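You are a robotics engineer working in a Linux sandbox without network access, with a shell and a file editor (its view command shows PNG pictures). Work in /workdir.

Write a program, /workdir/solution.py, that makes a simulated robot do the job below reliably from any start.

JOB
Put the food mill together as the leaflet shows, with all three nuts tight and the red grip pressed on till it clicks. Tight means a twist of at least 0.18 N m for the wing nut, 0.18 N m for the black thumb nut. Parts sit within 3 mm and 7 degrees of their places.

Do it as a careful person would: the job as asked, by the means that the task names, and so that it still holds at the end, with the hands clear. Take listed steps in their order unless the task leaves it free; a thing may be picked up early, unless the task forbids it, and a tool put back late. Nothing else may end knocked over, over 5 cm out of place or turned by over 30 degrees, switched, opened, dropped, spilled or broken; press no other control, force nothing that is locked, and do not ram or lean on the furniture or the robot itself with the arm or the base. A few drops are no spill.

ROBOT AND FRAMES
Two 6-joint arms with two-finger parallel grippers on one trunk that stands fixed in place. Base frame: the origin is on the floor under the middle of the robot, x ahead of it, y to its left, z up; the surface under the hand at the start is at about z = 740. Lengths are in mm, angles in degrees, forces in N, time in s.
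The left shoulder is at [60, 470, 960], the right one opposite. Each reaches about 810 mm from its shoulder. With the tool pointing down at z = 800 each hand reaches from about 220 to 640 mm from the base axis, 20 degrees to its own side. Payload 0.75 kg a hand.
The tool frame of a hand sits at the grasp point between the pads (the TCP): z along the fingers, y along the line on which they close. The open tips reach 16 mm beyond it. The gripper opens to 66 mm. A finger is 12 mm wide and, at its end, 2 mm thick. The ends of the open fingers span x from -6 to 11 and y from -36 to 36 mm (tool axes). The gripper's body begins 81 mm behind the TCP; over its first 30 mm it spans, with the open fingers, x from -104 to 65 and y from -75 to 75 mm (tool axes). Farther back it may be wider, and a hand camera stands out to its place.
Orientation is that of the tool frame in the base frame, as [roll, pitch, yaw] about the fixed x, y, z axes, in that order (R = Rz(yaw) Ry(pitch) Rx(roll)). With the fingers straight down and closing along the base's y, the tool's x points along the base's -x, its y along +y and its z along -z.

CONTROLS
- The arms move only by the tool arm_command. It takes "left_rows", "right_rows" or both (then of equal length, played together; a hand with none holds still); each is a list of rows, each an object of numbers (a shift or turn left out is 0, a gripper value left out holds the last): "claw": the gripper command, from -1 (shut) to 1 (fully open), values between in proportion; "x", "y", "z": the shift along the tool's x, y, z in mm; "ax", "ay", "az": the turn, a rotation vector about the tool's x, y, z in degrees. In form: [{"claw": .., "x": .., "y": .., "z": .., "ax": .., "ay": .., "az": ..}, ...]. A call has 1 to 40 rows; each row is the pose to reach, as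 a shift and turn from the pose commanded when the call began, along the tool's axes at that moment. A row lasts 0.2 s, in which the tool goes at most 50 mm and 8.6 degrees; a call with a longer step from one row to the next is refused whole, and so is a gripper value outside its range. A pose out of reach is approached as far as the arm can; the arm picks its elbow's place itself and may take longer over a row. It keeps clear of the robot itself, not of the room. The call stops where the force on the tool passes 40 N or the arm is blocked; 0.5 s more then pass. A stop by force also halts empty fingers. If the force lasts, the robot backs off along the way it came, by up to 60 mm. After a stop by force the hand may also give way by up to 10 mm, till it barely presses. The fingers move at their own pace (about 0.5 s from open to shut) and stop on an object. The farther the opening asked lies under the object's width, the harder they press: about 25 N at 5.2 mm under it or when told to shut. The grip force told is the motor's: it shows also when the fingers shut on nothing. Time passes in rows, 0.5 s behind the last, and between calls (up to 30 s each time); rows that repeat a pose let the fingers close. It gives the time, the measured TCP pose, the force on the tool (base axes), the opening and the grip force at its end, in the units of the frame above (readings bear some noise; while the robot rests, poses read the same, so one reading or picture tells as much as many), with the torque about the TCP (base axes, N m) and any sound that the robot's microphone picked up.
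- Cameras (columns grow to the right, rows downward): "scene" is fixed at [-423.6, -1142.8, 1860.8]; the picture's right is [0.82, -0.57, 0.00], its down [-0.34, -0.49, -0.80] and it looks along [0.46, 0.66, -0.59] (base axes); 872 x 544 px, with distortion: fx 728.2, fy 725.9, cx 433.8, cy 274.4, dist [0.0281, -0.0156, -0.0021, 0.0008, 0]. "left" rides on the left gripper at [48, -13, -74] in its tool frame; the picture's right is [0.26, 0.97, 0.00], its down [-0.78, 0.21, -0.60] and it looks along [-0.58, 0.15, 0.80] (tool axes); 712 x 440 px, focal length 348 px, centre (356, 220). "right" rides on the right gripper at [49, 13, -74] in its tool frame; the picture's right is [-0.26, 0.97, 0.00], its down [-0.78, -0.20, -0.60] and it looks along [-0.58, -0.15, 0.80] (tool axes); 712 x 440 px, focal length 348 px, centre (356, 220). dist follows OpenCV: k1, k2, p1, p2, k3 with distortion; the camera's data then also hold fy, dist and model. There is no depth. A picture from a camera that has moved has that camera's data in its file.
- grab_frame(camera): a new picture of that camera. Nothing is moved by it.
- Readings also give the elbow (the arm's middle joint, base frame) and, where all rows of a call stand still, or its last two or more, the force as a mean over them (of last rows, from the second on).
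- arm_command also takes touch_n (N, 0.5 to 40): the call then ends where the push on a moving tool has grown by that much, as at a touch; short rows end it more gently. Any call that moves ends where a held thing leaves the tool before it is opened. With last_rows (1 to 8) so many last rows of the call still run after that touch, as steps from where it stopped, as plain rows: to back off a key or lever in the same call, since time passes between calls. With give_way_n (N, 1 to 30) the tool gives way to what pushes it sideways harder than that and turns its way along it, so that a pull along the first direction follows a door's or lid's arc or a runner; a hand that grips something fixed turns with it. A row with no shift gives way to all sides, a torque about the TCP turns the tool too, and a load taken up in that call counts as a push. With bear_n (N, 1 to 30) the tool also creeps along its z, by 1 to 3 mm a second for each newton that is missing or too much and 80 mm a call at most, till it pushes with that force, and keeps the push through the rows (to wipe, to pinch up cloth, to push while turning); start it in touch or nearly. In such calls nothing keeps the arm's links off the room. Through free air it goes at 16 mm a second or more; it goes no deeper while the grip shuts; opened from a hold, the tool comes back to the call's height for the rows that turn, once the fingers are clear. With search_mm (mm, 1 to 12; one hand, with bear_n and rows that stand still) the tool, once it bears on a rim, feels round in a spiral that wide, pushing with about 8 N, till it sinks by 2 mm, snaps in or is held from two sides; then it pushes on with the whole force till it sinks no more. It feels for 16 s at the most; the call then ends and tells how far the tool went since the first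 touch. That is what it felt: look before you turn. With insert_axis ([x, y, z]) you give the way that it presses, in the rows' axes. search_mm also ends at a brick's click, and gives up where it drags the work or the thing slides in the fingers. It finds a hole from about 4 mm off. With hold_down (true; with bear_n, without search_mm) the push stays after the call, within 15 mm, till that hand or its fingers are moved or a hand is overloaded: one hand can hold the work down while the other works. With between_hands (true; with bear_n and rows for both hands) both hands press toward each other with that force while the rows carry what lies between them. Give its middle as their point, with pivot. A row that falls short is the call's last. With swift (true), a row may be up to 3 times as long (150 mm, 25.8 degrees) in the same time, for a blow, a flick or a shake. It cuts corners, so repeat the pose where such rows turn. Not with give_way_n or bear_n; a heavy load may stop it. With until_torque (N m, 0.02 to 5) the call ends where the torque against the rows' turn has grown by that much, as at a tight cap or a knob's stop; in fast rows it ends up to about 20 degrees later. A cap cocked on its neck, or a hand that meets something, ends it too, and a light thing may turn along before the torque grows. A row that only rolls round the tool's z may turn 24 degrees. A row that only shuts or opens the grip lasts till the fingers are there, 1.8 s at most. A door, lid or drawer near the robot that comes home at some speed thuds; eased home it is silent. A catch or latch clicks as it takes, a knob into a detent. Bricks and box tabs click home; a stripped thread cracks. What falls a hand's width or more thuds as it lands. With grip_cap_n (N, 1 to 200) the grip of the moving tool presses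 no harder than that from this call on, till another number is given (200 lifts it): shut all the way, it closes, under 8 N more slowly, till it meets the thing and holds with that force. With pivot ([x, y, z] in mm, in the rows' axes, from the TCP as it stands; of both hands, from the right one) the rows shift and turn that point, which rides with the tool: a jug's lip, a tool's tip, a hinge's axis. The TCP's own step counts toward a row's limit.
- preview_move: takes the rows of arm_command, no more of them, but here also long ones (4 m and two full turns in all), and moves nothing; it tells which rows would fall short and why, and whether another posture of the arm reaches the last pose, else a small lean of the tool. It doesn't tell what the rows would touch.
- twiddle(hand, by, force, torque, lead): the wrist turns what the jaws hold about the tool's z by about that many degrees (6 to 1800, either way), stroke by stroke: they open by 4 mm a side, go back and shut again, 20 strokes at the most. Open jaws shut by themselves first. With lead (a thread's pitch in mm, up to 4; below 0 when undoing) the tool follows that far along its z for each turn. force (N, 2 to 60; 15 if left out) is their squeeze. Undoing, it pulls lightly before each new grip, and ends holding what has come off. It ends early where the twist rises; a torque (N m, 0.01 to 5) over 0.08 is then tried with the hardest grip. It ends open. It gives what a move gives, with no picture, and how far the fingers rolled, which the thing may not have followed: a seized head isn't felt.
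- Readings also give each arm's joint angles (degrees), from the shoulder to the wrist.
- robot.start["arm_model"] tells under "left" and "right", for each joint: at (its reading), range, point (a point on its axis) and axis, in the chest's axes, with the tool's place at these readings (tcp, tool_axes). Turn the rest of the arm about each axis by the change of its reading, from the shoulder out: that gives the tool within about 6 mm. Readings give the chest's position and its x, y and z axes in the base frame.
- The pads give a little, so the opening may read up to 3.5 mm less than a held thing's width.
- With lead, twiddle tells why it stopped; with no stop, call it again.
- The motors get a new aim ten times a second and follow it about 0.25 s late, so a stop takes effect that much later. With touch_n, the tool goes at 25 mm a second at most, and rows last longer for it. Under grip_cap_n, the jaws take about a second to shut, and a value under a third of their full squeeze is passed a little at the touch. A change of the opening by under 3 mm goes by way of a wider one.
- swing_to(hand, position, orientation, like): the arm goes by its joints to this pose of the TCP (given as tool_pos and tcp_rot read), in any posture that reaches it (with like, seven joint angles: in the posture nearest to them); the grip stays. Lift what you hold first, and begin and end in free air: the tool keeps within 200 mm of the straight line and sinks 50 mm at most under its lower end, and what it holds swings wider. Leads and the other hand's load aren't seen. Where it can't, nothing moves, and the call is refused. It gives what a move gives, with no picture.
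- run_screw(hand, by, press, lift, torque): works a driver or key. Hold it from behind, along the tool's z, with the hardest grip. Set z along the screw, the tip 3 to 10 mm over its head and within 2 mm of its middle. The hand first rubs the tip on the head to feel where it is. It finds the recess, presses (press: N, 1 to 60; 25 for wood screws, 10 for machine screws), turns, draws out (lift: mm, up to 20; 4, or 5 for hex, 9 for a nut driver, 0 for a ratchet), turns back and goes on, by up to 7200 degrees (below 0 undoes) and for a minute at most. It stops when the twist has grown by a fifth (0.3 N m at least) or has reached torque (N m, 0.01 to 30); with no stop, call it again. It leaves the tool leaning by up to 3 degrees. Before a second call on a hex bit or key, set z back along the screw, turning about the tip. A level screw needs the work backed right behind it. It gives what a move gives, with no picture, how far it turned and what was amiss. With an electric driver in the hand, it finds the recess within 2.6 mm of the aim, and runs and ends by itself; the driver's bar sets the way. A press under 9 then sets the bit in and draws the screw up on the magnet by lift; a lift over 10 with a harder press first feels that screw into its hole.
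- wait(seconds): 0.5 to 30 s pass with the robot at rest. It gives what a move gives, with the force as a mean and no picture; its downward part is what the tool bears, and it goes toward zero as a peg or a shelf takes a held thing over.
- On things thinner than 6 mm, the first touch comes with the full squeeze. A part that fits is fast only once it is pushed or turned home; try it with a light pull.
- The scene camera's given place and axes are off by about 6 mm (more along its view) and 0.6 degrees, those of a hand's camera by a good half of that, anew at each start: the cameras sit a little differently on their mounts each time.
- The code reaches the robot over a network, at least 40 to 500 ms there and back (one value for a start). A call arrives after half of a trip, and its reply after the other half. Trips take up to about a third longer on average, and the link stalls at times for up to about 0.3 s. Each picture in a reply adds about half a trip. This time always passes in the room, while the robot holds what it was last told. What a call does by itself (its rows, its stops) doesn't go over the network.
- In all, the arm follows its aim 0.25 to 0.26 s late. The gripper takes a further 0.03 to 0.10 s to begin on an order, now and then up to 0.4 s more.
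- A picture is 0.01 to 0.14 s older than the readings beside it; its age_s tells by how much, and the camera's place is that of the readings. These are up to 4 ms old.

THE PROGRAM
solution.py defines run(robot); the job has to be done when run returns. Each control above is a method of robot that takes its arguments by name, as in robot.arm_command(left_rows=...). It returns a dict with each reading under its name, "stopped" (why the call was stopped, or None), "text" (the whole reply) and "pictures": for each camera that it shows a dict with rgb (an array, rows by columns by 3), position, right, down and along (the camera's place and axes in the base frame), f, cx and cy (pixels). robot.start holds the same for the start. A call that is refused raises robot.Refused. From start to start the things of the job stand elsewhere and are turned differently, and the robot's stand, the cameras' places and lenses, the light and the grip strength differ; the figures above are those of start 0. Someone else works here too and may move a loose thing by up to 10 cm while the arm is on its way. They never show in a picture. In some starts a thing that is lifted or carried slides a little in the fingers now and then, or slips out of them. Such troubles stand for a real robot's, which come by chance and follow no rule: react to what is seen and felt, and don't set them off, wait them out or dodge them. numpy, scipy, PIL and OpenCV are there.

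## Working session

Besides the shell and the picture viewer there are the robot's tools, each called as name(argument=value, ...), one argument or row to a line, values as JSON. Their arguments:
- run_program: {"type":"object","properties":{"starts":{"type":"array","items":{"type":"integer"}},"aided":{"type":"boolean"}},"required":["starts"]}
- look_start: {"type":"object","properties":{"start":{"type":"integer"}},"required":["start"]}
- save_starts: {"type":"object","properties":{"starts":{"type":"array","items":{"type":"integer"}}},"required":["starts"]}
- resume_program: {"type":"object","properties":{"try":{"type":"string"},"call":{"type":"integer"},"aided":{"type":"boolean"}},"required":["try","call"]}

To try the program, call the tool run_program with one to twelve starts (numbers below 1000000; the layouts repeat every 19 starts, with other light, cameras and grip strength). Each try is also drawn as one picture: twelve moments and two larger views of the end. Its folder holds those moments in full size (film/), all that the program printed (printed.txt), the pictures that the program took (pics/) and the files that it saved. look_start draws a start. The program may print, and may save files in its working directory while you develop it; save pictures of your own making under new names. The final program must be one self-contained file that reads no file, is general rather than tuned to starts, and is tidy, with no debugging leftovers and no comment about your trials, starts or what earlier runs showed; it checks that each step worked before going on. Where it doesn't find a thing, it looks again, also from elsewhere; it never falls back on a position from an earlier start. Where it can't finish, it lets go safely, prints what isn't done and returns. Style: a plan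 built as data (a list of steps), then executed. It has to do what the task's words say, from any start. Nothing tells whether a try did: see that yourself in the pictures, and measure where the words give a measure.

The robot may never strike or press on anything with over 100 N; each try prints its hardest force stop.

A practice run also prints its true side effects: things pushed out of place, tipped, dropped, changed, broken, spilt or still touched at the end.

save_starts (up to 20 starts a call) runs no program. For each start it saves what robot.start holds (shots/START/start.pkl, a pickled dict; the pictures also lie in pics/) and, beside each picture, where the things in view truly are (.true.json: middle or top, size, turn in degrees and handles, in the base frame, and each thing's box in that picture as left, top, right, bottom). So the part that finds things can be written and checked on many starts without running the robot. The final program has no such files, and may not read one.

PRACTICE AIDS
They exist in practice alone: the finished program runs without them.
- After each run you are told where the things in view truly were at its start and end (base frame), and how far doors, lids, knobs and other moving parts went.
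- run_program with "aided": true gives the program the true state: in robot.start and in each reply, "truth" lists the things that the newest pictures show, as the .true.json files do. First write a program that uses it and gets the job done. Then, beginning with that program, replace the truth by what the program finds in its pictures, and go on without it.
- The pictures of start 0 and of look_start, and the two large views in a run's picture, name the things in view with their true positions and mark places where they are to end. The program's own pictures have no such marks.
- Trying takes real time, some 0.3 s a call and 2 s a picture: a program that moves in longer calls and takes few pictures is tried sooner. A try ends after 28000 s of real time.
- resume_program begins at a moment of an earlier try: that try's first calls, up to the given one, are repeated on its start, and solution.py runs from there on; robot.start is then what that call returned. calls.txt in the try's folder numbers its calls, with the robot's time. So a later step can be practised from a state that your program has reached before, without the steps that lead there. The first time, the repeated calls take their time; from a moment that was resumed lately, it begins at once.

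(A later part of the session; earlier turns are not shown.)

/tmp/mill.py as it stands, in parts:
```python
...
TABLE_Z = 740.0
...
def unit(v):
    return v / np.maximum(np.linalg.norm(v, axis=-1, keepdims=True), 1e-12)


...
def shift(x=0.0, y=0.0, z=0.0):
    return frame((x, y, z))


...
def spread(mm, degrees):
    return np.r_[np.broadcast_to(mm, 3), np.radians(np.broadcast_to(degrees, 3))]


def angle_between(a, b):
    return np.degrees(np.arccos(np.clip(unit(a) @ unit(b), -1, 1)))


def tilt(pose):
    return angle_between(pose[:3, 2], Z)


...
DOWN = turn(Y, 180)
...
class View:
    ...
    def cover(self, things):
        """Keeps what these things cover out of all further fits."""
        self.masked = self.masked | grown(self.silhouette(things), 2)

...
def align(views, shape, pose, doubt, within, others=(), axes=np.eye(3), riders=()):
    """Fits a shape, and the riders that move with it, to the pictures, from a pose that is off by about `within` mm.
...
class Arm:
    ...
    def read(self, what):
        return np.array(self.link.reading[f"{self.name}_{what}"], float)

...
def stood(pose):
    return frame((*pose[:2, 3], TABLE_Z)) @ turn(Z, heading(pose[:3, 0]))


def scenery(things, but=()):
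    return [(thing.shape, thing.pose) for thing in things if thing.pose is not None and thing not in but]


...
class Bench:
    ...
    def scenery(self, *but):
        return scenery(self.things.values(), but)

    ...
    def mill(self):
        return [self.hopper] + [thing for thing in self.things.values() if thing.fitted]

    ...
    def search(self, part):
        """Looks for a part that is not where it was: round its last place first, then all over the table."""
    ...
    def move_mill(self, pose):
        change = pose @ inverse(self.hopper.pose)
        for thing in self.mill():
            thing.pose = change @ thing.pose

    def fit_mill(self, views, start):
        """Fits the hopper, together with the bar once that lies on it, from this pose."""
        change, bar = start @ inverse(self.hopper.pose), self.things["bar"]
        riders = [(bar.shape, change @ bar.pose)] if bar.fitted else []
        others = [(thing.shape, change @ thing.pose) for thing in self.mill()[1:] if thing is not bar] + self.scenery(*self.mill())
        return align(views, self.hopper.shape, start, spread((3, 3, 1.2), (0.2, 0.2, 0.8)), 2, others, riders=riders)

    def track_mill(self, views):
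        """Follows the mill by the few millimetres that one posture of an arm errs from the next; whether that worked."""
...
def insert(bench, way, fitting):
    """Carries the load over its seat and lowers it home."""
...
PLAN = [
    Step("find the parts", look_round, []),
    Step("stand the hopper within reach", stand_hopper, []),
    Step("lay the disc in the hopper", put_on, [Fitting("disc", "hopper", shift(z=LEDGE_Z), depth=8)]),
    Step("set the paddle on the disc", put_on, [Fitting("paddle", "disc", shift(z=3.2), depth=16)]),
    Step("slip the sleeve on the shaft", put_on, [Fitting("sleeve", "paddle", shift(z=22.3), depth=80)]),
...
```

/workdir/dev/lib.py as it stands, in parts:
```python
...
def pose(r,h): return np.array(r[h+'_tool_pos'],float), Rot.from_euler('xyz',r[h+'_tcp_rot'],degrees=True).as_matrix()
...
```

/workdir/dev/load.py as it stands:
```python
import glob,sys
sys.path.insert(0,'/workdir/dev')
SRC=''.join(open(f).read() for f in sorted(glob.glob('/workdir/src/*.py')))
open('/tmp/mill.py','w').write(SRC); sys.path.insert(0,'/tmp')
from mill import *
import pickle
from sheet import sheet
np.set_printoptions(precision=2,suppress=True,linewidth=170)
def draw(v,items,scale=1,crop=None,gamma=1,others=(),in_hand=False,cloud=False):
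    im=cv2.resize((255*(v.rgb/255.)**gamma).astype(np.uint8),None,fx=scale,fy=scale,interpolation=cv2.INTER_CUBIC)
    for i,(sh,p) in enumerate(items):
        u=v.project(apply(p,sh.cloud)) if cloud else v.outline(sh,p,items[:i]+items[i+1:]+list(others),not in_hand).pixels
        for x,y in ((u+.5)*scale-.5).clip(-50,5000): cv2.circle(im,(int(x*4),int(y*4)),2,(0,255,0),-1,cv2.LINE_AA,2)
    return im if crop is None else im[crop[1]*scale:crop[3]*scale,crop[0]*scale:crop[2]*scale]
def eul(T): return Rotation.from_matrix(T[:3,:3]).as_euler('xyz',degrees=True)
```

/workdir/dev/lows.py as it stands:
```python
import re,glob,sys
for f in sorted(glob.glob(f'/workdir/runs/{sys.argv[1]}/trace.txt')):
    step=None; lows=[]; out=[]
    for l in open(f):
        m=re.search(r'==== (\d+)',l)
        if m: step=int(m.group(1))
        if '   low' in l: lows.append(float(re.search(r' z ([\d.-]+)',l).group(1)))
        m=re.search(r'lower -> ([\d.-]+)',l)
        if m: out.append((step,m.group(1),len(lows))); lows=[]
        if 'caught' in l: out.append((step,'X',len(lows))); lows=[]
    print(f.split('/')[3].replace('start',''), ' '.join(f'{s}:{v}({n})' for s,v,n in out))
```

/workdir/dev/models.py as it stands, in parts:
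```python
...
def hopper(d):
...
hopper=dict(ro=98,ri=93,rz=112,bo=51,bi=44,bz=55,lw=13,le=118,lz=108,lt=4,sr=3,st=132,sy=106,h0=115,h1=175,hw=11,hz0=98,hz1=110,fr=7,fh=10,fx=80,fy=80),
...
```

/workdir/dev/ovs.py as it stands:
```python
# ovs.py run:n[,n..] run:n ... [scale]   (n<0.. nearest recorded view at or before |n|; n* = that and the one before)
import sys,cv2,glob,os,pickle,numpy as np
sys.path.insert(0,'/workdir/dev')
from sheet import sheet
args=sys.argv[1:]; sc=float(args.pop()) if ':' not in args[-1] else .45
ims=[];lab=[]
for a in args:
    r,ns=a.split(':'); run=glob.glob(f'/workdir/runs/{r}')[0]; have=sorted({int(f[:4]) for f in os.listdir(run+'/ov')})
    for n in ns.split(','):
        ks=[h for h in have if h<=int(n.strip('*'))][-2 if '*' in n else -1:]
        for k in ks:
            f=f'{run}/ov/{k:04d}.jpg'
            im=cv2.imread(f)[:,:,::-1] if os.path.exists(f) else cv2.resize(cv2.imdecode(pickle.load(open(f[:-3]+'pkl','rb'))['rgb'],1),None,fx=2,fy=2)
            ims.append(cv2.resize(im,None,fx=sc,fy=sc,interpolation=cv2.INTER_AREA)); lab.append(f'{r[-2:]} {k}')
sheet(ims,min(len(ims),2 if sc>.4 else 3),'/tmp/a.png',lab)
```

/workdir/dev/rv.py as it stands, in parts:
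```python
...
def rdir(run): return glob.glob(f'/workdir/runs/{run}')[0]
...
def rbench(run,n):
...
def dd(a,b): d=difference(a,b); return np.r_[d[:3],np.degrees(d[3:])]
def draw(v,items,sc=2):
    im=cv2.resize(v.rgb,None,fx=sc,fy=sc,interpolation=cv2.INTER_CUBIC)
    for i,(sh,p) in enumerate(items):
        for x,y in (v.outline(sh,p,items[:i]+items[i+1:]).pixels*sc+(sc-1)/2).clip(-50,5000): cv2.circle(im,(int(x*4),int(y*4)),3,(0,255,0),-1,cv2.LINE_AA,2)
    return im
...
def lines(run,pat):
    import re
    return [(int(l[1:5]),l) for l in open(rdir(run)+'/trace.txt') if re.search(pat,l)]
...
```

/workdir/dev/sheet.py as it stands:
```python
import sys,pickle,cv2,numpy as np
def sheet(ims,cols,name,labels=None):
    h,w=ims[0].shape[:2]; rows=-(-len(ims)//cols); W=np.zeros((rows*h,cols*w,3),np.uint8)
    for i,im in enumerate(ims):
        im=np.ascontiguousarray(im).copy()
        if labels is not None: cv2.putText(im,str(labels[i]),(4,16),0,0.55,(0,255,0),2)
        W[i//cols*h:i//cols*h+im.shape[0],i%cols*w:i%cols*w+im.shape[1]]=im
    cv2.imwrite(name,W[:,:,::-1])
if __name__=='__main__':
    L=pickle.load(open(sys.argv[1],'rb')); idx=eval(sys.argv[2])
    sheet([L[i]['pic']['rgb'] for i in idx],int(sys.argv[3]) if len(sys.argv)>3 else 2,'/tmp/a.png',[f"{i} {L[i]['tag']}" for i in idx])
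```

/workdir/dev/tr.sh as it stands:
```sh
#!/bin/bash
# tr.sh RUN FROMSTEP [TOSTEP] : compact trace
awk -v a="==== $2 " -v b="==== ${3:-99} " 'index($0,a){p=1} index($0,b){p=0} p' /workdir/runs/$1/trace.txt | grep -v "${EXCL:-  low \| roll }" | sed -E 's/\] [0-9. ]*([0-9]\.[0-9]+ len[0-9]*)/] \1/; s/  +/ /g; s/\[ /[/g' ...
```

```bash
cd /workdir; python dev/lows.py '033*' | tail -30
```

```text
033_100 2:-1.0(2) 3:-1.4(3) 4:0.7(10) 5:-1.2(5) 7:-1.9(2) 8:0.5(4) 9:-0.6(4) 10:0.1(2) 11:-0.4(3)
033_102 2:-0.4(2) 3:-1.0(3) 4:-1.7(10) 5:-0.6(7) 7:-0.9(3) 8:0.8(3) 9:-0.8(4) 10:-0.2(14) 11:0.2(3)
033_108 2:-0.2(2) 3:-2.0(3) 4:-1.7(10) 5:-1.1(5) 7:-0.9(2) 8:0.2(2) 9:-1.4(4) 10:-0.4(2) 11:-1.0(30)
033_79 2:-0.3(2) 3:-1.2(3) 4:-1.3(10) 5:-1.8(25) 7:-0.4(2) 8:-1.6(2) 9:-0.8(17) 10:-0.8(2) 11:-0.2(3)
033_85 2:-0.7(2) 3:-2.1(3) 4:-0.9(11) 5:-0.9(7) 7:0.8(3) 8:0.9(2) 9:0.9(8) 10:X(38) 10:-0.4(2) 11:-0.1(3)
033_86 2:-0.4(2) 3:-1.1(3) 4:-1.9(10) 5:-1.1(5) 7:-2.2(2) 8:0.6(4) 9:-1.3(4) 10:-1.7(2) 11:-1.8(3)
033_89 2:1.4(16) 3:-1.9(3) 4:-1.3(10) 5:-0.0(5) 7:-0.8(2) 8:0.9(8) 9:-1.3(4) 10:-1.1(17) 11:0.6(25)
033_93 2:-0.6(2) 3:-1.1(3) 4:-1.3(10) 5:0.1(5) 7:-1.0(2) 8:0.7(6) 9:-1.4(4) 10:-0.8(2) 11:-0.7(3)
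033_94 2:-0.5(2) 3:-1.4(3) 4:-0.8(10) 5:-0.4(5) 7:0.5(2) 8:-0.2(2) 9:-0.4(4) 10:0.7(2) 11:-1.4(3)
033_95 2:-0.6(2) 3:-1.4(3) 4:-1.6(10) 5:-1.1(14) 7:0.9(2) 8:0.5(2) 9:-2.2(4)
033_97 2:-0.2(2) 3:-0.8(3) 4:-1.7(10) 5:-2.2(11) 7:0.4(6) 8:-0.0(2)
033_99 2:-0.6(2) 3:-1.2(3) 4:-0.8(10) 5:-0.5(15) 7:0.9(24) 8:0.4(2) 9:-0.9(4) 10:-0.2(2) 11:-1.5(3)
```

```bash
cd /workdir; export OMP_NUM_THREADS=1; cat dev/crop.py; python dev/ovs.py '033*108:563,566' 1.0
```

```text
# crop.py run:n[,n*]:thing ... [half] : crops round a thing (as recorded after the look), outline from the overlay
import sys,os
from rv import *
from sheet import sheet
args=sys.argv[1:]; half=int(args.pop()) if ':' not in args[-1] else 70
ims=[];lab=[]
for a in args:
    r,ns,name=a.split(':'); have=sorted({int(f[:4]) for f in os.listdir(rdir(r)+'/ov')})
    for n in ns.split(','):
        for k in [h for h in have if h<=int(n.strip('*'))][-2 if '*' in n else -1:]:
            v,d=rview(r,k)
            nm=name.replace('_',' ')
            if nm=='hand': p=apply(v.tool,[0,0,8])
            elif nm[0].isdigit(): p=np.array(list(map(float,nm.split('/'))))
            else: p=apply(d['things'][nm],SHAPES[PARTS.get(nm,nm)].middle)
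            x,y=(2*v.project(p)).astype(int); f=f'{rdir(r)}/ov/{k:04d}.jpg'
            im=cv2.imread(f)[:,:,::-1] if os.path.exists(f) and not os.environ.get('RAW') else cv2.resize(v.rgb,None,fx=2,fy=2,interpolation=cv2.INTER_CUBIC)
            im=np.pad(im,((600,600),(600,600),(0,0)))[y+600-2*half:y+600+2*half,x+600-2*half:x+600+2*half]
            im=(255*(im/255.)**float(os.environ.get('G',.7))).astype(np.uint8)
            ims.append(cv2.resize(im,(340,340),interpolation=cv2.INTER_CUBIC)); lab.append(f'{r[-3:]} {k}')
sheet(ims,min(len(ims),4),'/tmp/a.png',lab)
```

View /tmp/a.png

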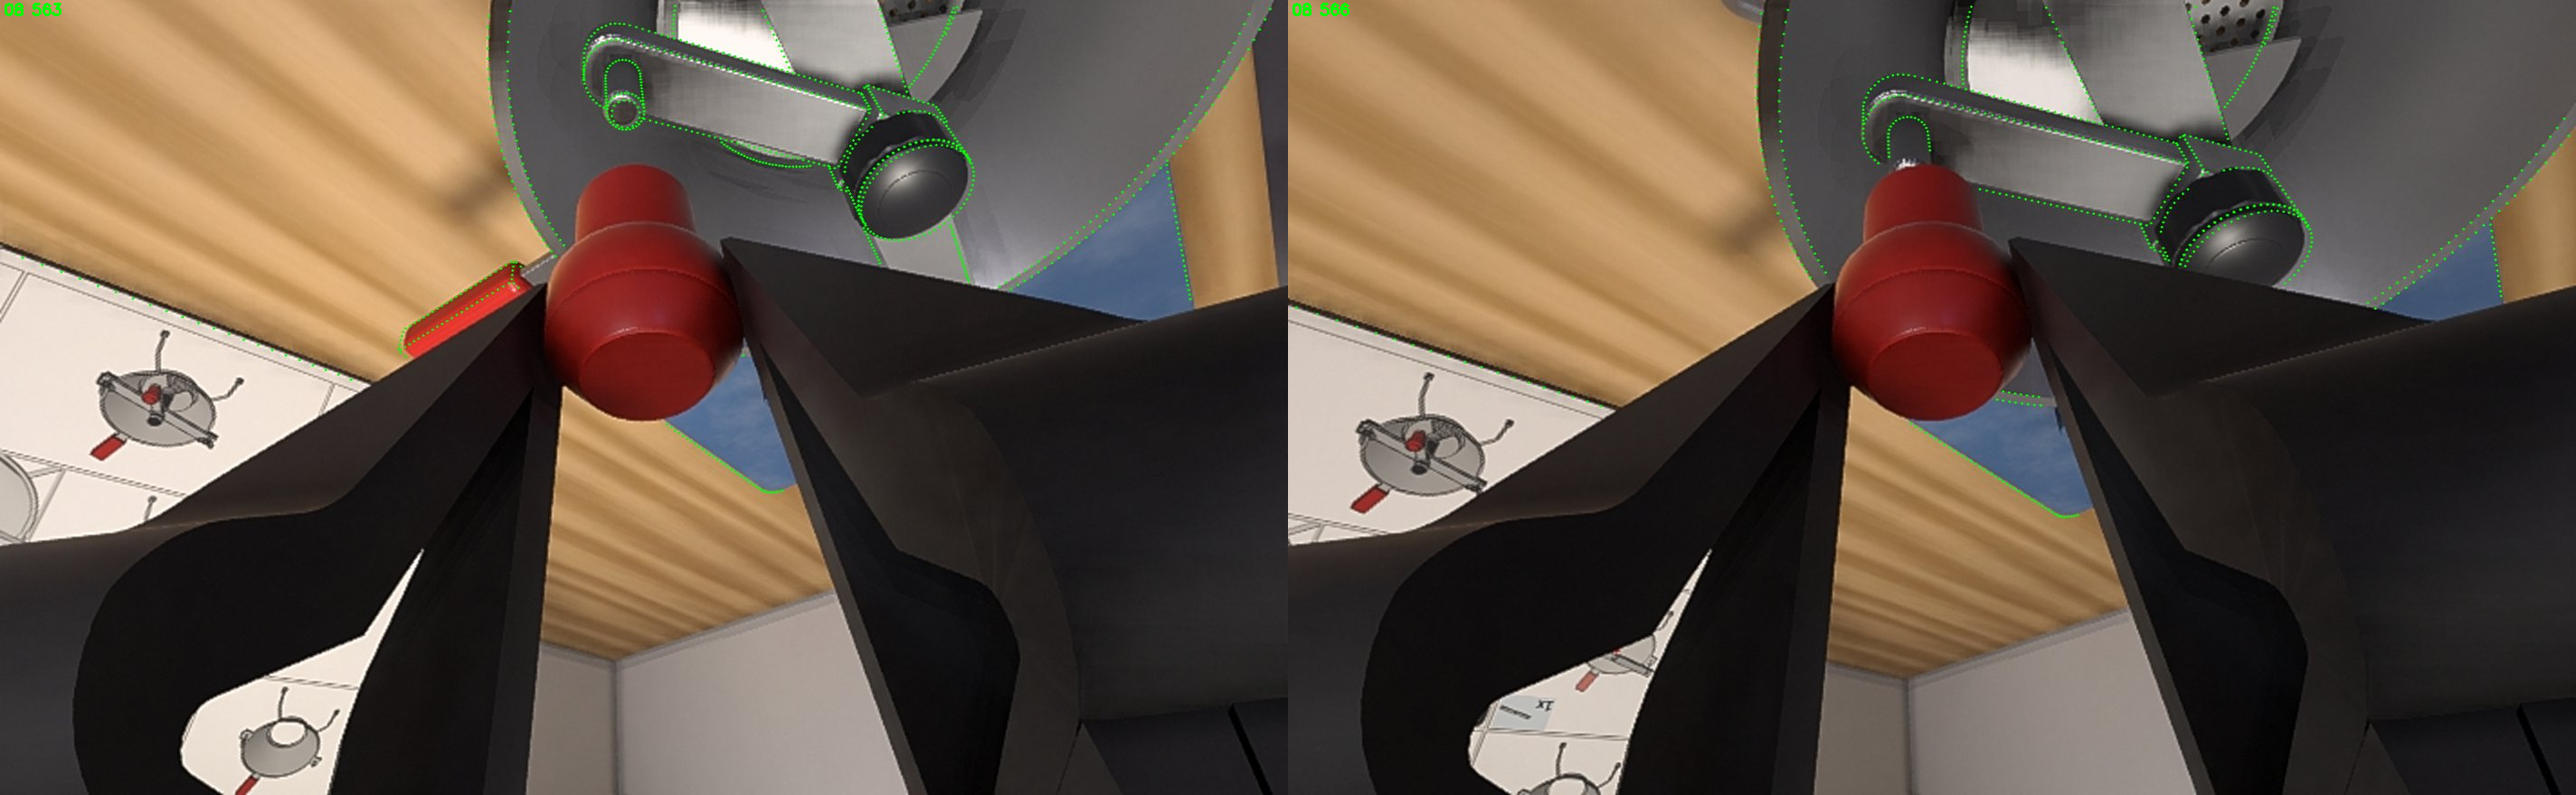

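```bash
cd /workdir; export OMP_NUM_THREADS=1; cat > dev/bias.py <<'E'
# where the part was when let go, relative to the believed seat, in the camera's horizontal axes
from rv import *
import re
F={f.part:f for s in PLAN for f in s.fittings}
rows=[]
for R in sorted(glob.glob('/workdir/runs/03[23]*')+glob.glob('/workdir/runs/03[4-9]*')):
    if len(sys.argv)>1 and not re.search(sys.argv[1],R): continue
    run=os.path.basename(R); have=sorted({int(f[:4]) for f in os.listdir(R+'/ov')})
    L=open(R+'/trace.txt').read().splitlines()
    for i,l in enumerate(L):
        if ' lower ->' not in l: continue
        j=i-1; lows=[]
        while '  low ' in L[j]: lows.append(L[j]); j-=1
        lows=lows[::-1]
        m=next((x for x in L[i:i+40] if 'let go' in x),None)
        if not m: continue
        name=re.search(r'let go (.*?) \[',m).group(1); f=F[name]; n=int(l[1:5])
        if 'wing' in name: pass
        try:
            a=pickle.load(open(f'{R}/ov/{max(h for h in have if h<n):04d}.pkl','rb')); b=pickle.load(open(f'{R}/ov/{min(h for h in have if h>n):04d}.pkl','rb'))
        except ValueError: continue
        if b['things'][name] is None: continue
        seat=b['things'][f.base]@f.seat
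        off=b['things'][name][:3,3]-seat[:3,3]
        ray=seat[:3,3]+f.depth*Z-a['camera'][:3,3]; u=unit(ray*(1,1,0)); v=np.cross(Z,u)
        zs=[float(re.search(r' z ([\d.]+)',x).group(1))+TABLE_Z-seat[2,3] for x in lows]
        dz=[float(re.search(r'low \[(.*?)\]',x).group(1).split()[2]) for x in lows]
        c=next((z for z,d in zip(zs,dz) if d>3 and z>2),np.nan)
        rows.append((f.part.split()[-2] if 'nut' in name else name,run,a['arm'][0],off@u,off@v,off[2],c-f.depth,len(lows),angle_between(ray,-Z),tilt(a['tool']@DOWN)))
for k in sorted({r[0] for r in rows}):
    A=np.array([r[3:] for r in rows if r[0]==k]); print(f'{k:7s} n{len(A)} u {A[:,0].mean():.2f}+-{A[:,0].std():.2f} v {A[:,1].mean():.2f}+-{A[:,1].std():.2f} z {A[:,2].mean():.2f}+-{A[:,2].std():.2f} corr(u,z) {np.corrcoef(A[:,0],A[:,2])[0,1]:.2f} ray {A[:,5].mean():.0f}')
    for r in rows:
        if r[0]==k and np.isfinite(r[6]): print('     ',r[1],r[2],' '.join(f'{x:.1f}' for x in r[3:]))
E
python dev/bias.py
```

```text
bar     n21 u 0.28+-0.68 v 0.02+-0.45 z -0.50+-0.77 corr(u,z) 0.31 ray 25
      032_start63 r 1.5 -0.3 0.3 -33.0 14.0 36.4 13.5
      032_start77 r 0.6 0.6 0.2 -26.7 15.0 9.8 21.0
      032_start88 r -0.7 0.2 1.5 -18.6 8.0 6.8 28.5
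      032_start90 r 0.5 -0.0 0.1 -17.3 8.0 49.2 26.9
      033_start102 r 0.4 -0.8 -0.6 -18.4 7.0 6.5 27.3
      033_start79 r -0.2 -0.6 -1.4 -13.0 25.0 5.5 28.7
      033_start85 r -0.7 -0.1 -0.8 -25.1 7.0 50.5 28.1
      033_start95 r -0.1 -0.6 -1.0 -26.1 7.0 6.2 27.7
      033_start97 r -0.2 1.0 -2.4 -19.4 11.0 10.9 15.7
crank   n20 u 0.84+-0.99 v 0.13+-0.81 z -0.69+-0.87 corr(u,z) -0.19 ray 42
      032_start77 r -0.6 0.6 1.5 -2.4 10.0 6.7 30.0
      033_start79 r -0.4 -1.7 -0.6 -12.9 17.0 49.9 28.8
      033_start85 r -0.3 1.5 0.8 0.7 8.0 59.9 42.2
disc    n23 u 0.40+-0.71 v -0.09+-0.65 z -0.15+-0.81 corr(u,z) 0.15 ray 23
      033_start89 l 0.8 -2.2 1.4 -1.6 16.0 19.6 4.8
grip    n17 u 1.21+-0.98 v 0.09+-1.77 z -1.09+-1.39 corr(u,z) 0.47 ray 32
      032_start77 r -0.9 -0.5 -2.3 -4.0 11.0 32.5 15.7
      032_start91 r 3.2 5.4 3.4 -3.8 6.0 29.0 8.1
      033_start89 r 0.8 -2.6 -0.5 -0.7 25.0 34.0 14.6
paddle  n23 u 0.50+-0.85 v 0.00+-0.41 z -1.12+-0.70 corr(u,z) 0.26 ray 19
sleeve  n23 u 0.66+-0.59 v 0.09+-0.41 z -0.96+-0.73 corr(u,z) -0.03 ray 25
      033_start85 l -0.4 0.1 -0.8 -1.5 11.0 21.0 0.9
thumb   n19 u 0.87+-1.09 v -0.00+-0.48 z -0.18+-1.13 corr(u,z) 0.18 ray 43
      032_start86 r 2.5 0.5 2.8 -3.7 2.0 41.4 15.1
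      032_start91 r 1.7 1.0 1.8 -0.2 3.0 50.2 27.8
      033_start102 r 2.3 -0.9 -0.1 -1.3 14.0 73.8 53.6
      033_start89 r -1.0 0.6 -1.1 -1.8 12.0 47.0 20.6
wing    n42 u 0.43+-0.75 v 0.26+-0.87 z 0.11+-1.12 corr(u,z) 0.10 ray 47
      032_start63 r 1.5 0.1 2.3 2.2 9.0 129.1 112.3
      032_start84 r -1.3 -0.2 1.9 1.5 5.0 56.4 35.8
      032_start86 r 1.7 -0.4 2.8 -3.5 2.0 14.0 41.4
      032_start87 r -0.3 -0.3 0.2 -1.3 3.0 29.7 6.2
      032_start87 l 0.8 0.4 0.9 -0.7 3.0 37.8 14.7
      032_start90 r 1.2 -0.9 -1.2 -2.4 4.0 68.7 47.4
      032_start92 r 0.7 0.3 0.2 -1.3 3.0 54.0 34.4
      033_start100 r 1.0 0.8 0.8 -0.9 4.0 63.3 41.0
      033_start102 r -0.5 -0.1 -1.0 -1.6 3.0 31.2 7.7
      033_start102 r 1.4 0.1 0.9 -1.8 3.0 62.5 41.8
```

```bash
cd /workdir; grep -H "take " runs/03[123]*/trace.txt | sed -E 's/runs\/([0-9]+)_start([0-9]+)\/trace.txt:/\1_\2 /' | awk '{s=$0; match(s,/tilt [0-9]+->[0-9]+/); split(substr(s,RSTART+5,RLENGTH-5),a,"->"); if (a[2]>50 || (a[1]-a[2])>40) print s}' | sed -E 's/  +/ /g' | cut -c1-150
```

```text
031_58 [ 180 336s] take sleeve left cost 4.3 hold 31 tilt 38->56 open 38/38 to [397. 32. 810.9] t0
031_59 [ 352 699s] take second wing nut right cost 4.9 hold 10 tilt 43->77 open 47/47 to [349.4 -44.1 867. ] t0
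031_62 [ 540 1227s] take grip right cost 3.7 hold 27 tilt 12->77 open 43/43 to [405.7 -24.5 873.3] t0
031_63 [ 309 627s] take second wing nut right cost 6.1 hold 10 tilt 7->112 open 47/47 to [394.8 -71.8 867.5] t0
031_64 [ 443 908s] take thumb nut right cost 4.8 hold 7.5 tilt 36->57 open 42/42 to [401.8 55. 883.1] t1
031_71 [ 229 409s] take first wing nut right cost 7.7 hold 7 tilt 35->84 open 30/30 to [371.2 -19.8 866.3] t0
031_74 [ 249 471s] take first wing nut right cost 5.0 hold 10 tilt 29->91 open 47/47 to [352.6 -47.8 866.7] t0
032_63 [ 330 644s] take second wing nut right cost 6.7 hold 10 tilt 8->112 open 47/47 to [383.3 -74.9 867.5] t0
032_90 [ 236 448s] take first wing nut right cost 8.5 hold 7 tilt 33->84 open 30/30 to [372.5 -17.8 865.9] t0
033_100 [ 705 1409s] take grip right cost 3.6 hold 27 tilt 6->77 open 43/43 to [323.3 33.6 874.4] t1
033_102 [ 489 1079s] take thumb nut right cost 4.5 hold 7.5 tilt 35->56 open 42/42 to [395.6 59.1 883.5] t0
033_93 [ 241 429s] take first wing nut right cost 5.0 hold 10 tilt 37->84 open 47/47 to [349.3 -59. 866.8] t0
033_97 [ 336 619s] take second wing nut right cost 6.4 hold 10 tilt 18->91 open 39/47 to [352.6 -49.6 867.4] t0
```

```bash
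cd /workdir; EXCL=XXX dev/tr.sh '033*97' 8 | head -24; echo; EXCL="roll" dev/tr.sh '033*_start79' 5 6 | head -50
```

```text
[300 555s] ==== 8 screw on the second wing nut (cpu 62)
[309 574s] locate second wing nut [429.7 -96.6 751.2] t119 [-0.6 -1.6 0.1 6.2 -0.2 0.1] 0.51 len722 | true-off [-0.3 1.2 3.1] tilt 122 z [736.0, 757.0]
[309 574s] take second wing nut right cost 14.3 hold 10 tilt 14->12 open 47/47 to [457.2 -150. 759.1] t121
[321 598s] settle [-1.7 1.3 0.4]
[324 601s] grip o30.8 [-0.4 -0.1 -0.1 0.3 -0.7 -0.1] 0.59 len492
[328 607s] grip o30.8 [-0.2 -0. 0.2 -0.3 0.4 0.2] 0.58 len493
[329 609s] let go second wing nut [457.6 -149.3 758.8] t121
[336 619s] locate second wing nut [461.3 -152. 758.1] t94 [3.7 -2.7 -0.6 18.7 25.5 -1.7] 0.23 len812 | true-off [-1.1 1.3 1.7] tilt 90 z [744.0, 767.0]
[336 619s] take second wing nut right cost 6.4 hold 10 tilt 18->91 open 39/47 to [352.6 -49.6 867.4] t0
[345 631s] settle [-0.6 1.1 0.6]
[348 634s] grip o31.1 [-1.5 0.1 0.7 -0.1 -0.4 0.2] 0.64 len508
[352 642s] grip o31.1 [-1. 0.1 -0.3 -0. 0.7 -0.2] 0.62 len505
[352 642s] track True [0.4 -1.8 -2.5 0. 0.1 -0.4] 0.24 len1442
[355 644s] grip o31.1 [-0. 0. 0. -0. 0.2 0.2] 0.54 len500
[355 644s] track True [0.1 -0.5 0.2 -0.1 0.1 0.1] 0.40 len2077
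[362 651s] settle [-0.7 -0. 0.3]
[363 652s] low [-1.2 0.3 1.1 0.1 0. 0.3] z 127.4 F [-7.7 -4.6 6.2]
[364 653s] low [-1.1 0.4 2.5 0.1 -0.1 0.1] z 125.2 F [-6.1 -4.6 5.7]
[364 653s] lower -> -0.0 F [-6.1 -4.6 5.7]
[364 653s] let go second wing nut [351.9 -51.3 865.2] t0
[372 667s] mill True [-0.9 1. 1.3 -0.2 -0.1 0.3] 0.71 len4174
[372 667s] on mill paddle [-0.2 -0.7 0. -0. 0. 1.5] 0.62 len933
[372 667s] inspect second wing nut False 0.17 0.26 0.27 0.25 len631 
[372 667s] TROUBLE Trouble('the second wing nut does not sit in its place') <put_on:2081 <screw_on:2181 <carry_out:2219

[226 406s] ==== 5 lay the bar over shaft and studs (cpu 57)
[232 421s] locate bar [478.9 -302.7 748.3] t3 [-0. -1.3 -1. 0.4 -0.2 0.2] 0.85 len2001 | true-off [-3.1 -0.9 1.2] tilt 3 z [740.0, 761.0]
[232 421s] take bar right cost 3.0 hold 3.9 tilt 25->28 open 38/38 to [409.1 66.2 852.3] t0
[235 429s] settle [0.2 0.1 -0. ]
[238 433s] grip o21.8 [-0.1 -0.3 1. 0.8 0.1 0.5] 0.80 len1290
[243 445s] grip o21.4 [-2.5 -0.1 3.8 0.6 -0.9 0.3] 0.89 len1009
[243 445s] track True [1.6 -1.2 0. 0.1 0. -0.2] 0.82 len1232
[244 447s] force right [14.2, 19.2, 0.0]
[246 448s] grip o21.4 [-0. -0. 0.1 0.1 0. 0.1] 0.89 len1074
[246 448s] track True [-0.1 -0.9 -0.2 -0.1 0. -0. ] 0.82 len1157
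[247 451s] settle [0.1 0.2 -0.6]
[248 454s] low [1.4 -0.4 -1.7 -0.3 -0.1 -0.2] z 142.4 F [1.2 1. 3.3]
[249 455s] low [1.4 0.3 1.4 0.3 0. -0.4] z 136.5 F [0.5 1.4 4.4]
[250 456s] low [3. 3.3 9.9 1.4 -0.1 -0.5] z 136.1 F [7.1 7.3 12.1]
[251 458s] low [1.8 1.6 4.3 0.7 -0.3 -0.3] z 136.3 F [-1.9 -3.4 5.2]
[252 460s] low [1.9 1. 4.2 0.4 -0.6 -0.1] z 136.2 F [6.1 7.8 -1.3]
[253 462s] low [-0.1 1.3 4.1 0.4 -0.3 0.1] z 136.1 F [0.1 -0.3 6.7]
[254 464s] low [1.8 -0.3 4.1 0.5 -0.1 0.1] z 136.2 F [-5.2 -9.7 2.6]
[255 466s] low [0.9 1.8 4.3 0.6 0.1 -0.1] z 136.3 F [11.8 14.5 -0.1]
[256 467s] low [0.3 1.3 4.2 0.4 -0.3 -0.2] z 136.3 F [-8.8 -13.1 3.3]
[257 470s] low [3. 0.2 4.2 0.5 -0.4 -0.3] z 136.2 F [11.9 16.4 1.2]
[258 471s] low [-0.7 0.5 -3.5 -0. 0.2 0.2] z 128.6 F [13.1 17.3 -2.8]
[259 473s] low [-0.4 1.5 1.3 0.1 -0.1 0.2] z 120.9 F [0.7 0.3 5.9]
[260 475s] low [1.6 2.1 9.7 1. 0.2 -0.5] z 120.3 F [2. 1.4 14.1]
[261 477s] low [2.7 -0.8 4.1 0.1 0.5 -1.9] z 120.4 F [-11.4 -15.4 4. ]
[262 479s] low [3.2 0.1 4.3 0.4 0.4 -1.2] z 120.7 F [7.3 7.6 -2. ]
[263 481s] low [0.7 0.5 4.2 0.4 0.3 -0.5] z 120.5 F [-7. -10.1 5.9]
[264 482s] low [4. -1.7 4. 0.3 0.3 -0.8] z 120.4 F [-8.6 -15.1 5.4]
[265 485s] low [2.5 1.4 4.2 0.5 0.1 -1.1] z 120.5 F [9.6 11.5 -3. ]
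[266 486s] low [-0.1 -1. 3.8 0.2 1. -1.7] z 120.2 F [-13.4 -16.5 4.6]
[267 488s] low [4.1 -1.1 4.1 0.4 0. -0.7] z 120.4 F [12.2 14.6 -0.6]
[268 490s] low [1. 1.8 4.4 0.5 -0.6 0.5] z 120.7 F [12.8 15.5 -1.1]
[269 491s] low [3.1 -2. 4.1 0.1 -0.3 -0.4] z 120.4 F [-10.8 -16.7 4.4]
[270 493s] low [4. 1.4 4.3 0.6 0.3 -1.8] z 120.6 F [4.6 6. 8. ]
[271 494s] low [-2.3 0.8 -0.8 -0.1 1.2 -1.4] z 115.5 F [-11.9 -13.2 0. ]
[272 496s] low [-2.3 1.4 0.7 -0.2 1.1 -1.2] z 110.3 F [0.7 2.6 5.2]
[272 496s] lower -> -1.8 F [0.7 2.6 5.2]
[272 496s] let go bar [411.2 64.7 850.3] t1
[282 516s] mill True [-0.8 3.5 0.2 0.1 0.1 0.4] 0.69 len3463
[282 516s] on mill paddle [0.7 -0.3 -0. -0. 0. -0.9] 0.57 len1120
[282 516s] inspect bar [0.8 0.1 0.4 -0.3 -0.3 -179.5] 0.17 len2045 | true-off [-3. 2.3 0.6] tilt 0 z [852.0, 860.0]
```

```bash
cd /workdir; cat dev/trk.py; cat dev/grips2.py; cat dev/ed.py; cat dev/build.py
```

```text
import sys,time,os
from rv import *
import mill
runs=sorted(os.path.basename(d) for d in glob.glob('/workdir/runs/03[12]_*'))
runs=runs[int(sys.argv[1])::2]
out=[]
for run in runs:
    for n,l in lines(run,' track '):
        if not os.path.exists(f'{rdir(run)}/ov/{n:04d}.pkl'): continue
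        b,v,held,d=rbench(run,n)
        v.cover(held)
        pose,others=stood(b.hopper.pose),b.scenery(b.hopper)
        t=time.time()
        starts=scan([v],b.hopper.shape,[pose],grid(6,1.5),1.5,1,others)
        extra=[pose@spin@shift(x=2.7)@inverse(spin) for spin in spins(60)]
        f0=[b.fit_mill([v],s) for s in starts+[pose]]
        f1=[b.fit_mill([v],s) for s in extra]
        t1=time.time()
        st2=scan([v],b.hopper.shape,[shift(z=z)@pose for z in (-2.5,2.5)],grid(6,1.5),1.5,2,others)
        f2=[b.fit_mill([v],s) for s in st2]
        bar=b.things['bar'].fitted
        old=best_fit(f0+f1*bar); new=best_fit(f0+f1*bar+f2); al=best_fit(f0+f1+f2); nz=best_fit(f0+f2)
        out.append((run,n,bar,old.share,new.share,al.share,nz.share,old.length,dd(old.pose,pose),dd(al.pose,pose)))
pickle.dump(out,open(f'/tmp/trk{sys.argv[1]}.pkl','wb'))
import sys,os
from rv import *
import mill
log=[]; bf=mill.best_fit
def spy(f,**k):
    r=bf(f,**k); log.append(r); return r
mill.best_fit=spy
runs=sorted(glob.glob(f'/workdir/runs/{sys.argv[1]}'))[int(sys.argv[2])::2]
for dname in runs:
    run=os.path.basename(dname); taken=None
    for n,l in sorted(lines(run,' grip o')+lines(run,r'\] take '),key=lambda e:e[0]):
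        if '] take ' in l: taken=None; t0=l.split('tilt')[1].split()[0]; continue
        if not os.path.exists(f'{dname}/ov/{n:04d}.pkl'): continue
        b,v,held,d=rbench(run,n); a=v.arm
        if not a.load: continue
        if taken is None: taken=a.taken; grip=a.grip
        a.taken,a.grip=taken,grip; a.look=lambda:v; log.clear()
        try: b.check_grip(a)
        except Trouble: continue
        e=dd(a.grip@shift(z=a.hold.height),taken@shift(z=a.hold.height))
        if abs(e[3:]).max()>4: print(run[1:3]+'_'+run[9:],n,a.load.kind,t0,e.round(1),' '.join('%.2f/%d'%(f.share,f.length) for f in log),flush=True)
        taken,grip=a.taken,a.grip

def sub(f,a,b,n=1):
    f='/workdir/src/'+f+'.py' if '/' not in f else f
    s=open(f).read(); assert s.count(a)>=1,(f,a); assert n!=1 or s.count(a)==1,(f,a,s.count(a)); open(f,'w').write(s.replace(a,b))
def fn(f,name,new,indent=''):
    import re
    f='/workdir/src/'+f+'.py'
    s=open(f).read()
    m=re.search(r'^%sdef %s\(.*?(?=^\n+%s\S|^\n+\S|\Z)'%(indent,name,indent),s,re.S|re.M); assert m,name
    open(f,'w').write(s[:m.start()]+new.strip('\n')+'\n'+s[m.end():] if new else s[:m.start()]+s[m.end():].lstrip('\n'))
# build.py [final] | [last=N] [resume=RUN:STEP] [attempts=N]
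import glob,sys,pickle
A=dict((a.split('=')+[''])[:2] for a in sys.argv[1:])
s=''.join(open(f).read() for f in sorted(glob.glob('/workdir/src/*.py')))
if 'final' not in A:
    t=open('/workdir/dev/trace.py').read()
    if 'last' in A: t=t.replace('LAST = 99','LAST = '+A['last'])
    if 'attempts' in A: t+='ATTEMPTS = '+A['attempts']+'\n'
    if 'resume' in A:
        r,k=A['resume'].split(':'); t=t.replace('RESUME = None',f'RESUME = ({r!r}, {k})')
        print('call',pickle.load(open(f'/workdir/runs/{r}/state{k}.pkl','rb'))['n'])
    s+=t
compile(s,'solution.py','exec'); open('/workdir/solution.py','w').write(s)
```

```bash
cd /workdir; export OMP_NUM_THREADS=1 OPENBLAS_NUM_THREADS=1; cat > dev/trk2.py <<'E'
import sys,time,os
from rv import *
import mill
runs=sorted(os.path.basename(d) for d in glob.glob('/workdir/runs/033_*'))[int(sys.argv[1])::2]
for run in runs:
    L=lines(run,' track ')
    for (m,_),(n,l) in zip(L,L[1:]):
        if n-m>4 or not os.path.exists(f'{rdir(run)}/ov/{n:04d}.pkl'): continue
        b,v,held,d=rbench(run,n)
        if not held: continue
        v.cover(held); p0=b.hopper.pose
        kept=b.fit_mill([v],p0); st=b.fit_mill([v],stood(p0))
        log=[]; bf=mill.best_fit
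        b.track_mill([v]); p1=b.hopper.pose
        got=align([v],b.hopper.shape,p1,spread(.01,.01),.36,b.scenery(b.hopper))
        at=shift(z=140)
        e=dd(p1@at,p0@at)[:3]; k=dd(kept.pose@at,p0@at)[:3]
        if np.linalg.norm(e)>2 or np.linalg.norm(e-k)>1.2: print(run[4:],n,v.arm.load.kind,'now',e.round(1),'| kept',k.round(1),'%.2f/%d'%(kept.share,kept.length),'stood %.2f'%st.share,'z0 %.1f t0 %.1f'%(p0[2,3]-740,tilt(p0)),flush=True)
E
(python dev/trk2.py 0 > /tmp/o0 &  python dev/trk2.py 1 > /tmp/o1; wait); cat /tmp/o0 /tmp/o1
```

```text
start100 449 wing nut now [ 0.7 -0.3  0.7] | kept [-0.3 -0.9  1.6] 0.52/1878 stood 0.28 z0 0.8 t0 0.1
start108 178 sleeve now [ 0.2 -1.   2. ] | kept [ 0.3 -1.   2. ] 0.84/1218 stood 0.84 z0 0.2 t0 0.1
start85 336 wing nut now [-0.8 -0.8  1.8] | kept [-0.9 -0.7  1.8] 0.69/1414 stood 0.69 z0 -0.2 t0 0.1
start85 426 crank now [ 0.6 -1.9 -0.7] | kept [-0.6 -1.5  1.1] 0.64/1991 stood 0.31 z0 2.2 t0 0.2
start85 493 thumb nut now [ 3.4 -4.8  1.5] | kept [-0.3 -1.5  1.2] 0.23/1747 stood 0.19 z0 1.6 t0 0.3
start85 671 grip now [0.2 1.  2.6] | kept [0.2 0.9 2.6] 0.72/2028 stood 0.65 z0 1.3 t0 0.1
start89 118 disc now [-5.8  5.1 -2. ] | kept [0.2 1.  0.2] 0.45/164 stood 0.46 z0 0.8 t0 0.0
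start89 491 thumb nut now [4.1 2.3 1. ] | kept [ 0.9  2.4 -1. ] 0.25/1756 stood 0.24 z0 0.7 t0 0.3
```

```bash
cd /workdir; export OMP_NUM_THREADS=1 OPENBLAS_NUM_THREADS=1; cat > /tmp/t.py <<'E'
import sys; sys.path.insert(0,'/workdir/dev')
from rv import *
from sheet import sheet
ims=[];lab=[]
for run,n in (('033_start85',493),('033_start89',491)):
    b,v,held,d=rbench(run,n); v.cover(held); p0=b.hopper.pose
    ims.append(draw(v,b.scenery(),1)); lab.append('before')
    kept=b.fit_mill([v],p0); b.move_mill(kept.pose); ims.append(draw(v,b.scenery(),1)); lab.append('kept')
sheet(ims,2,'/tmp/a.png',lab)
E
python /tmp/t.py; dev/tr.sh '033*85' 10 11 | head -12;  dev/tr.sh '033*89' 10 11 | head -14
```

```text
[450 1018s] ==== 10 screw on the thumb nut (cpu 82)
[456 1035s] locate thumb nut [320.7 -150.7 757. ] t179 [-0.7 -0.9 2.9 -0.3 0.5 -0.8] 0.52 len1084 | true-off [-1.4 -3.7 0.6] tilt 0 z [740.0, 757.0]
[456 1035s] take thumb nut right cost 36.5 hold 7.5 tilt 6->5 open 42/42 to [375. -175. 765.8] t180
[465 1053s] settle [-0. -0.1 1.7]
[468 1057s] grip o24.6 [-1.6 0.1 -0.1 0.1 0.2 0. ] 0.60 len521
[471 1061s] grip o24.6 [-0.2 0.1 0.2 0.1 1.4 -0. ] 0.57 len530
[472 1064s] let go thumb nut [374.3 -174.9 764.7] t180
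[480 1078s] locate thumb nut [373.7 -176.1 750.4] t1 [-0.2 -0.9 -14.3 174.1 44.3 -0.1] 0.62 len1023 | true-off [-1.3 -4. 1.9] tilt 0 z [749.0, 766.0]
[480 1078s] take thumb nut right cost 1.0 hold 7.5 tilt 21->21 open 42/42 to [399.6 58.2 883.8] t0
[484 1088s] settle [0.3 -0.4 -0.5]
[487 1092s] grip o24.4 [-1.7 0. 0.7 0.7 0.1 -0.3] 0.67 len510
[490 1099s] grip o24.5 [-0. -0.1 0.5 -0.7 0.9 0.2] 0.80 len494
[470 1056s] ==== 10 screw on the thumb nut (cpu 87)
[476 1074s] locate thumb nut [651.2 -253.5 741.1] t1 [-0.7 -0.5 -13.1 -179.7 -2. 5.2] 0.67 len973 | true-off [4.3 2.5 1.6] tilt 0 z [740.0, 757.0]
[476 1074s] take thumb nut right cost 0.8 hold 7.5 tilt 21->21 open 42/42 to [381.5 45.8 884.5] t0
[482 1085s] settle [-0.6 -0.2 -0.9]
[485 1088s] grip o24.3 [-0.1 0.1 0.1 0.1 -1.5 -0.1] 0.79 len471
[488 1096s] grip o24.3 [-0.4 -0.1 0.3 -0.1 1. 0. ] 0.78 len464
[488 1096s] track True [1.2 -1. -0.4 0.1 -0.1 -0.1] 0.65 len1594
[488 1096s] on mill crank [0.7 0.7 0. -0. -0. 0.1] 0.43 len445
[489 1098s] force right [13.3, 18.8, 0.5]
[491 1099s] grip o24.3 [0.1 -0. -0. -0. 0.1 0. ] 0.59 len482
[491 1099s] track True [3.5 2.3 1. -0. 0.2 -0. ] 0.18 len1730
[491 1099s] on mill crank [-1.4 -0.5 -0. -0. -0. 1.5] 0.22 len411
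[493 1103s] settle [-0.3 -0.2 -1.2]
[499 1115s] force right [11.8, 18.7, 1.7]
```

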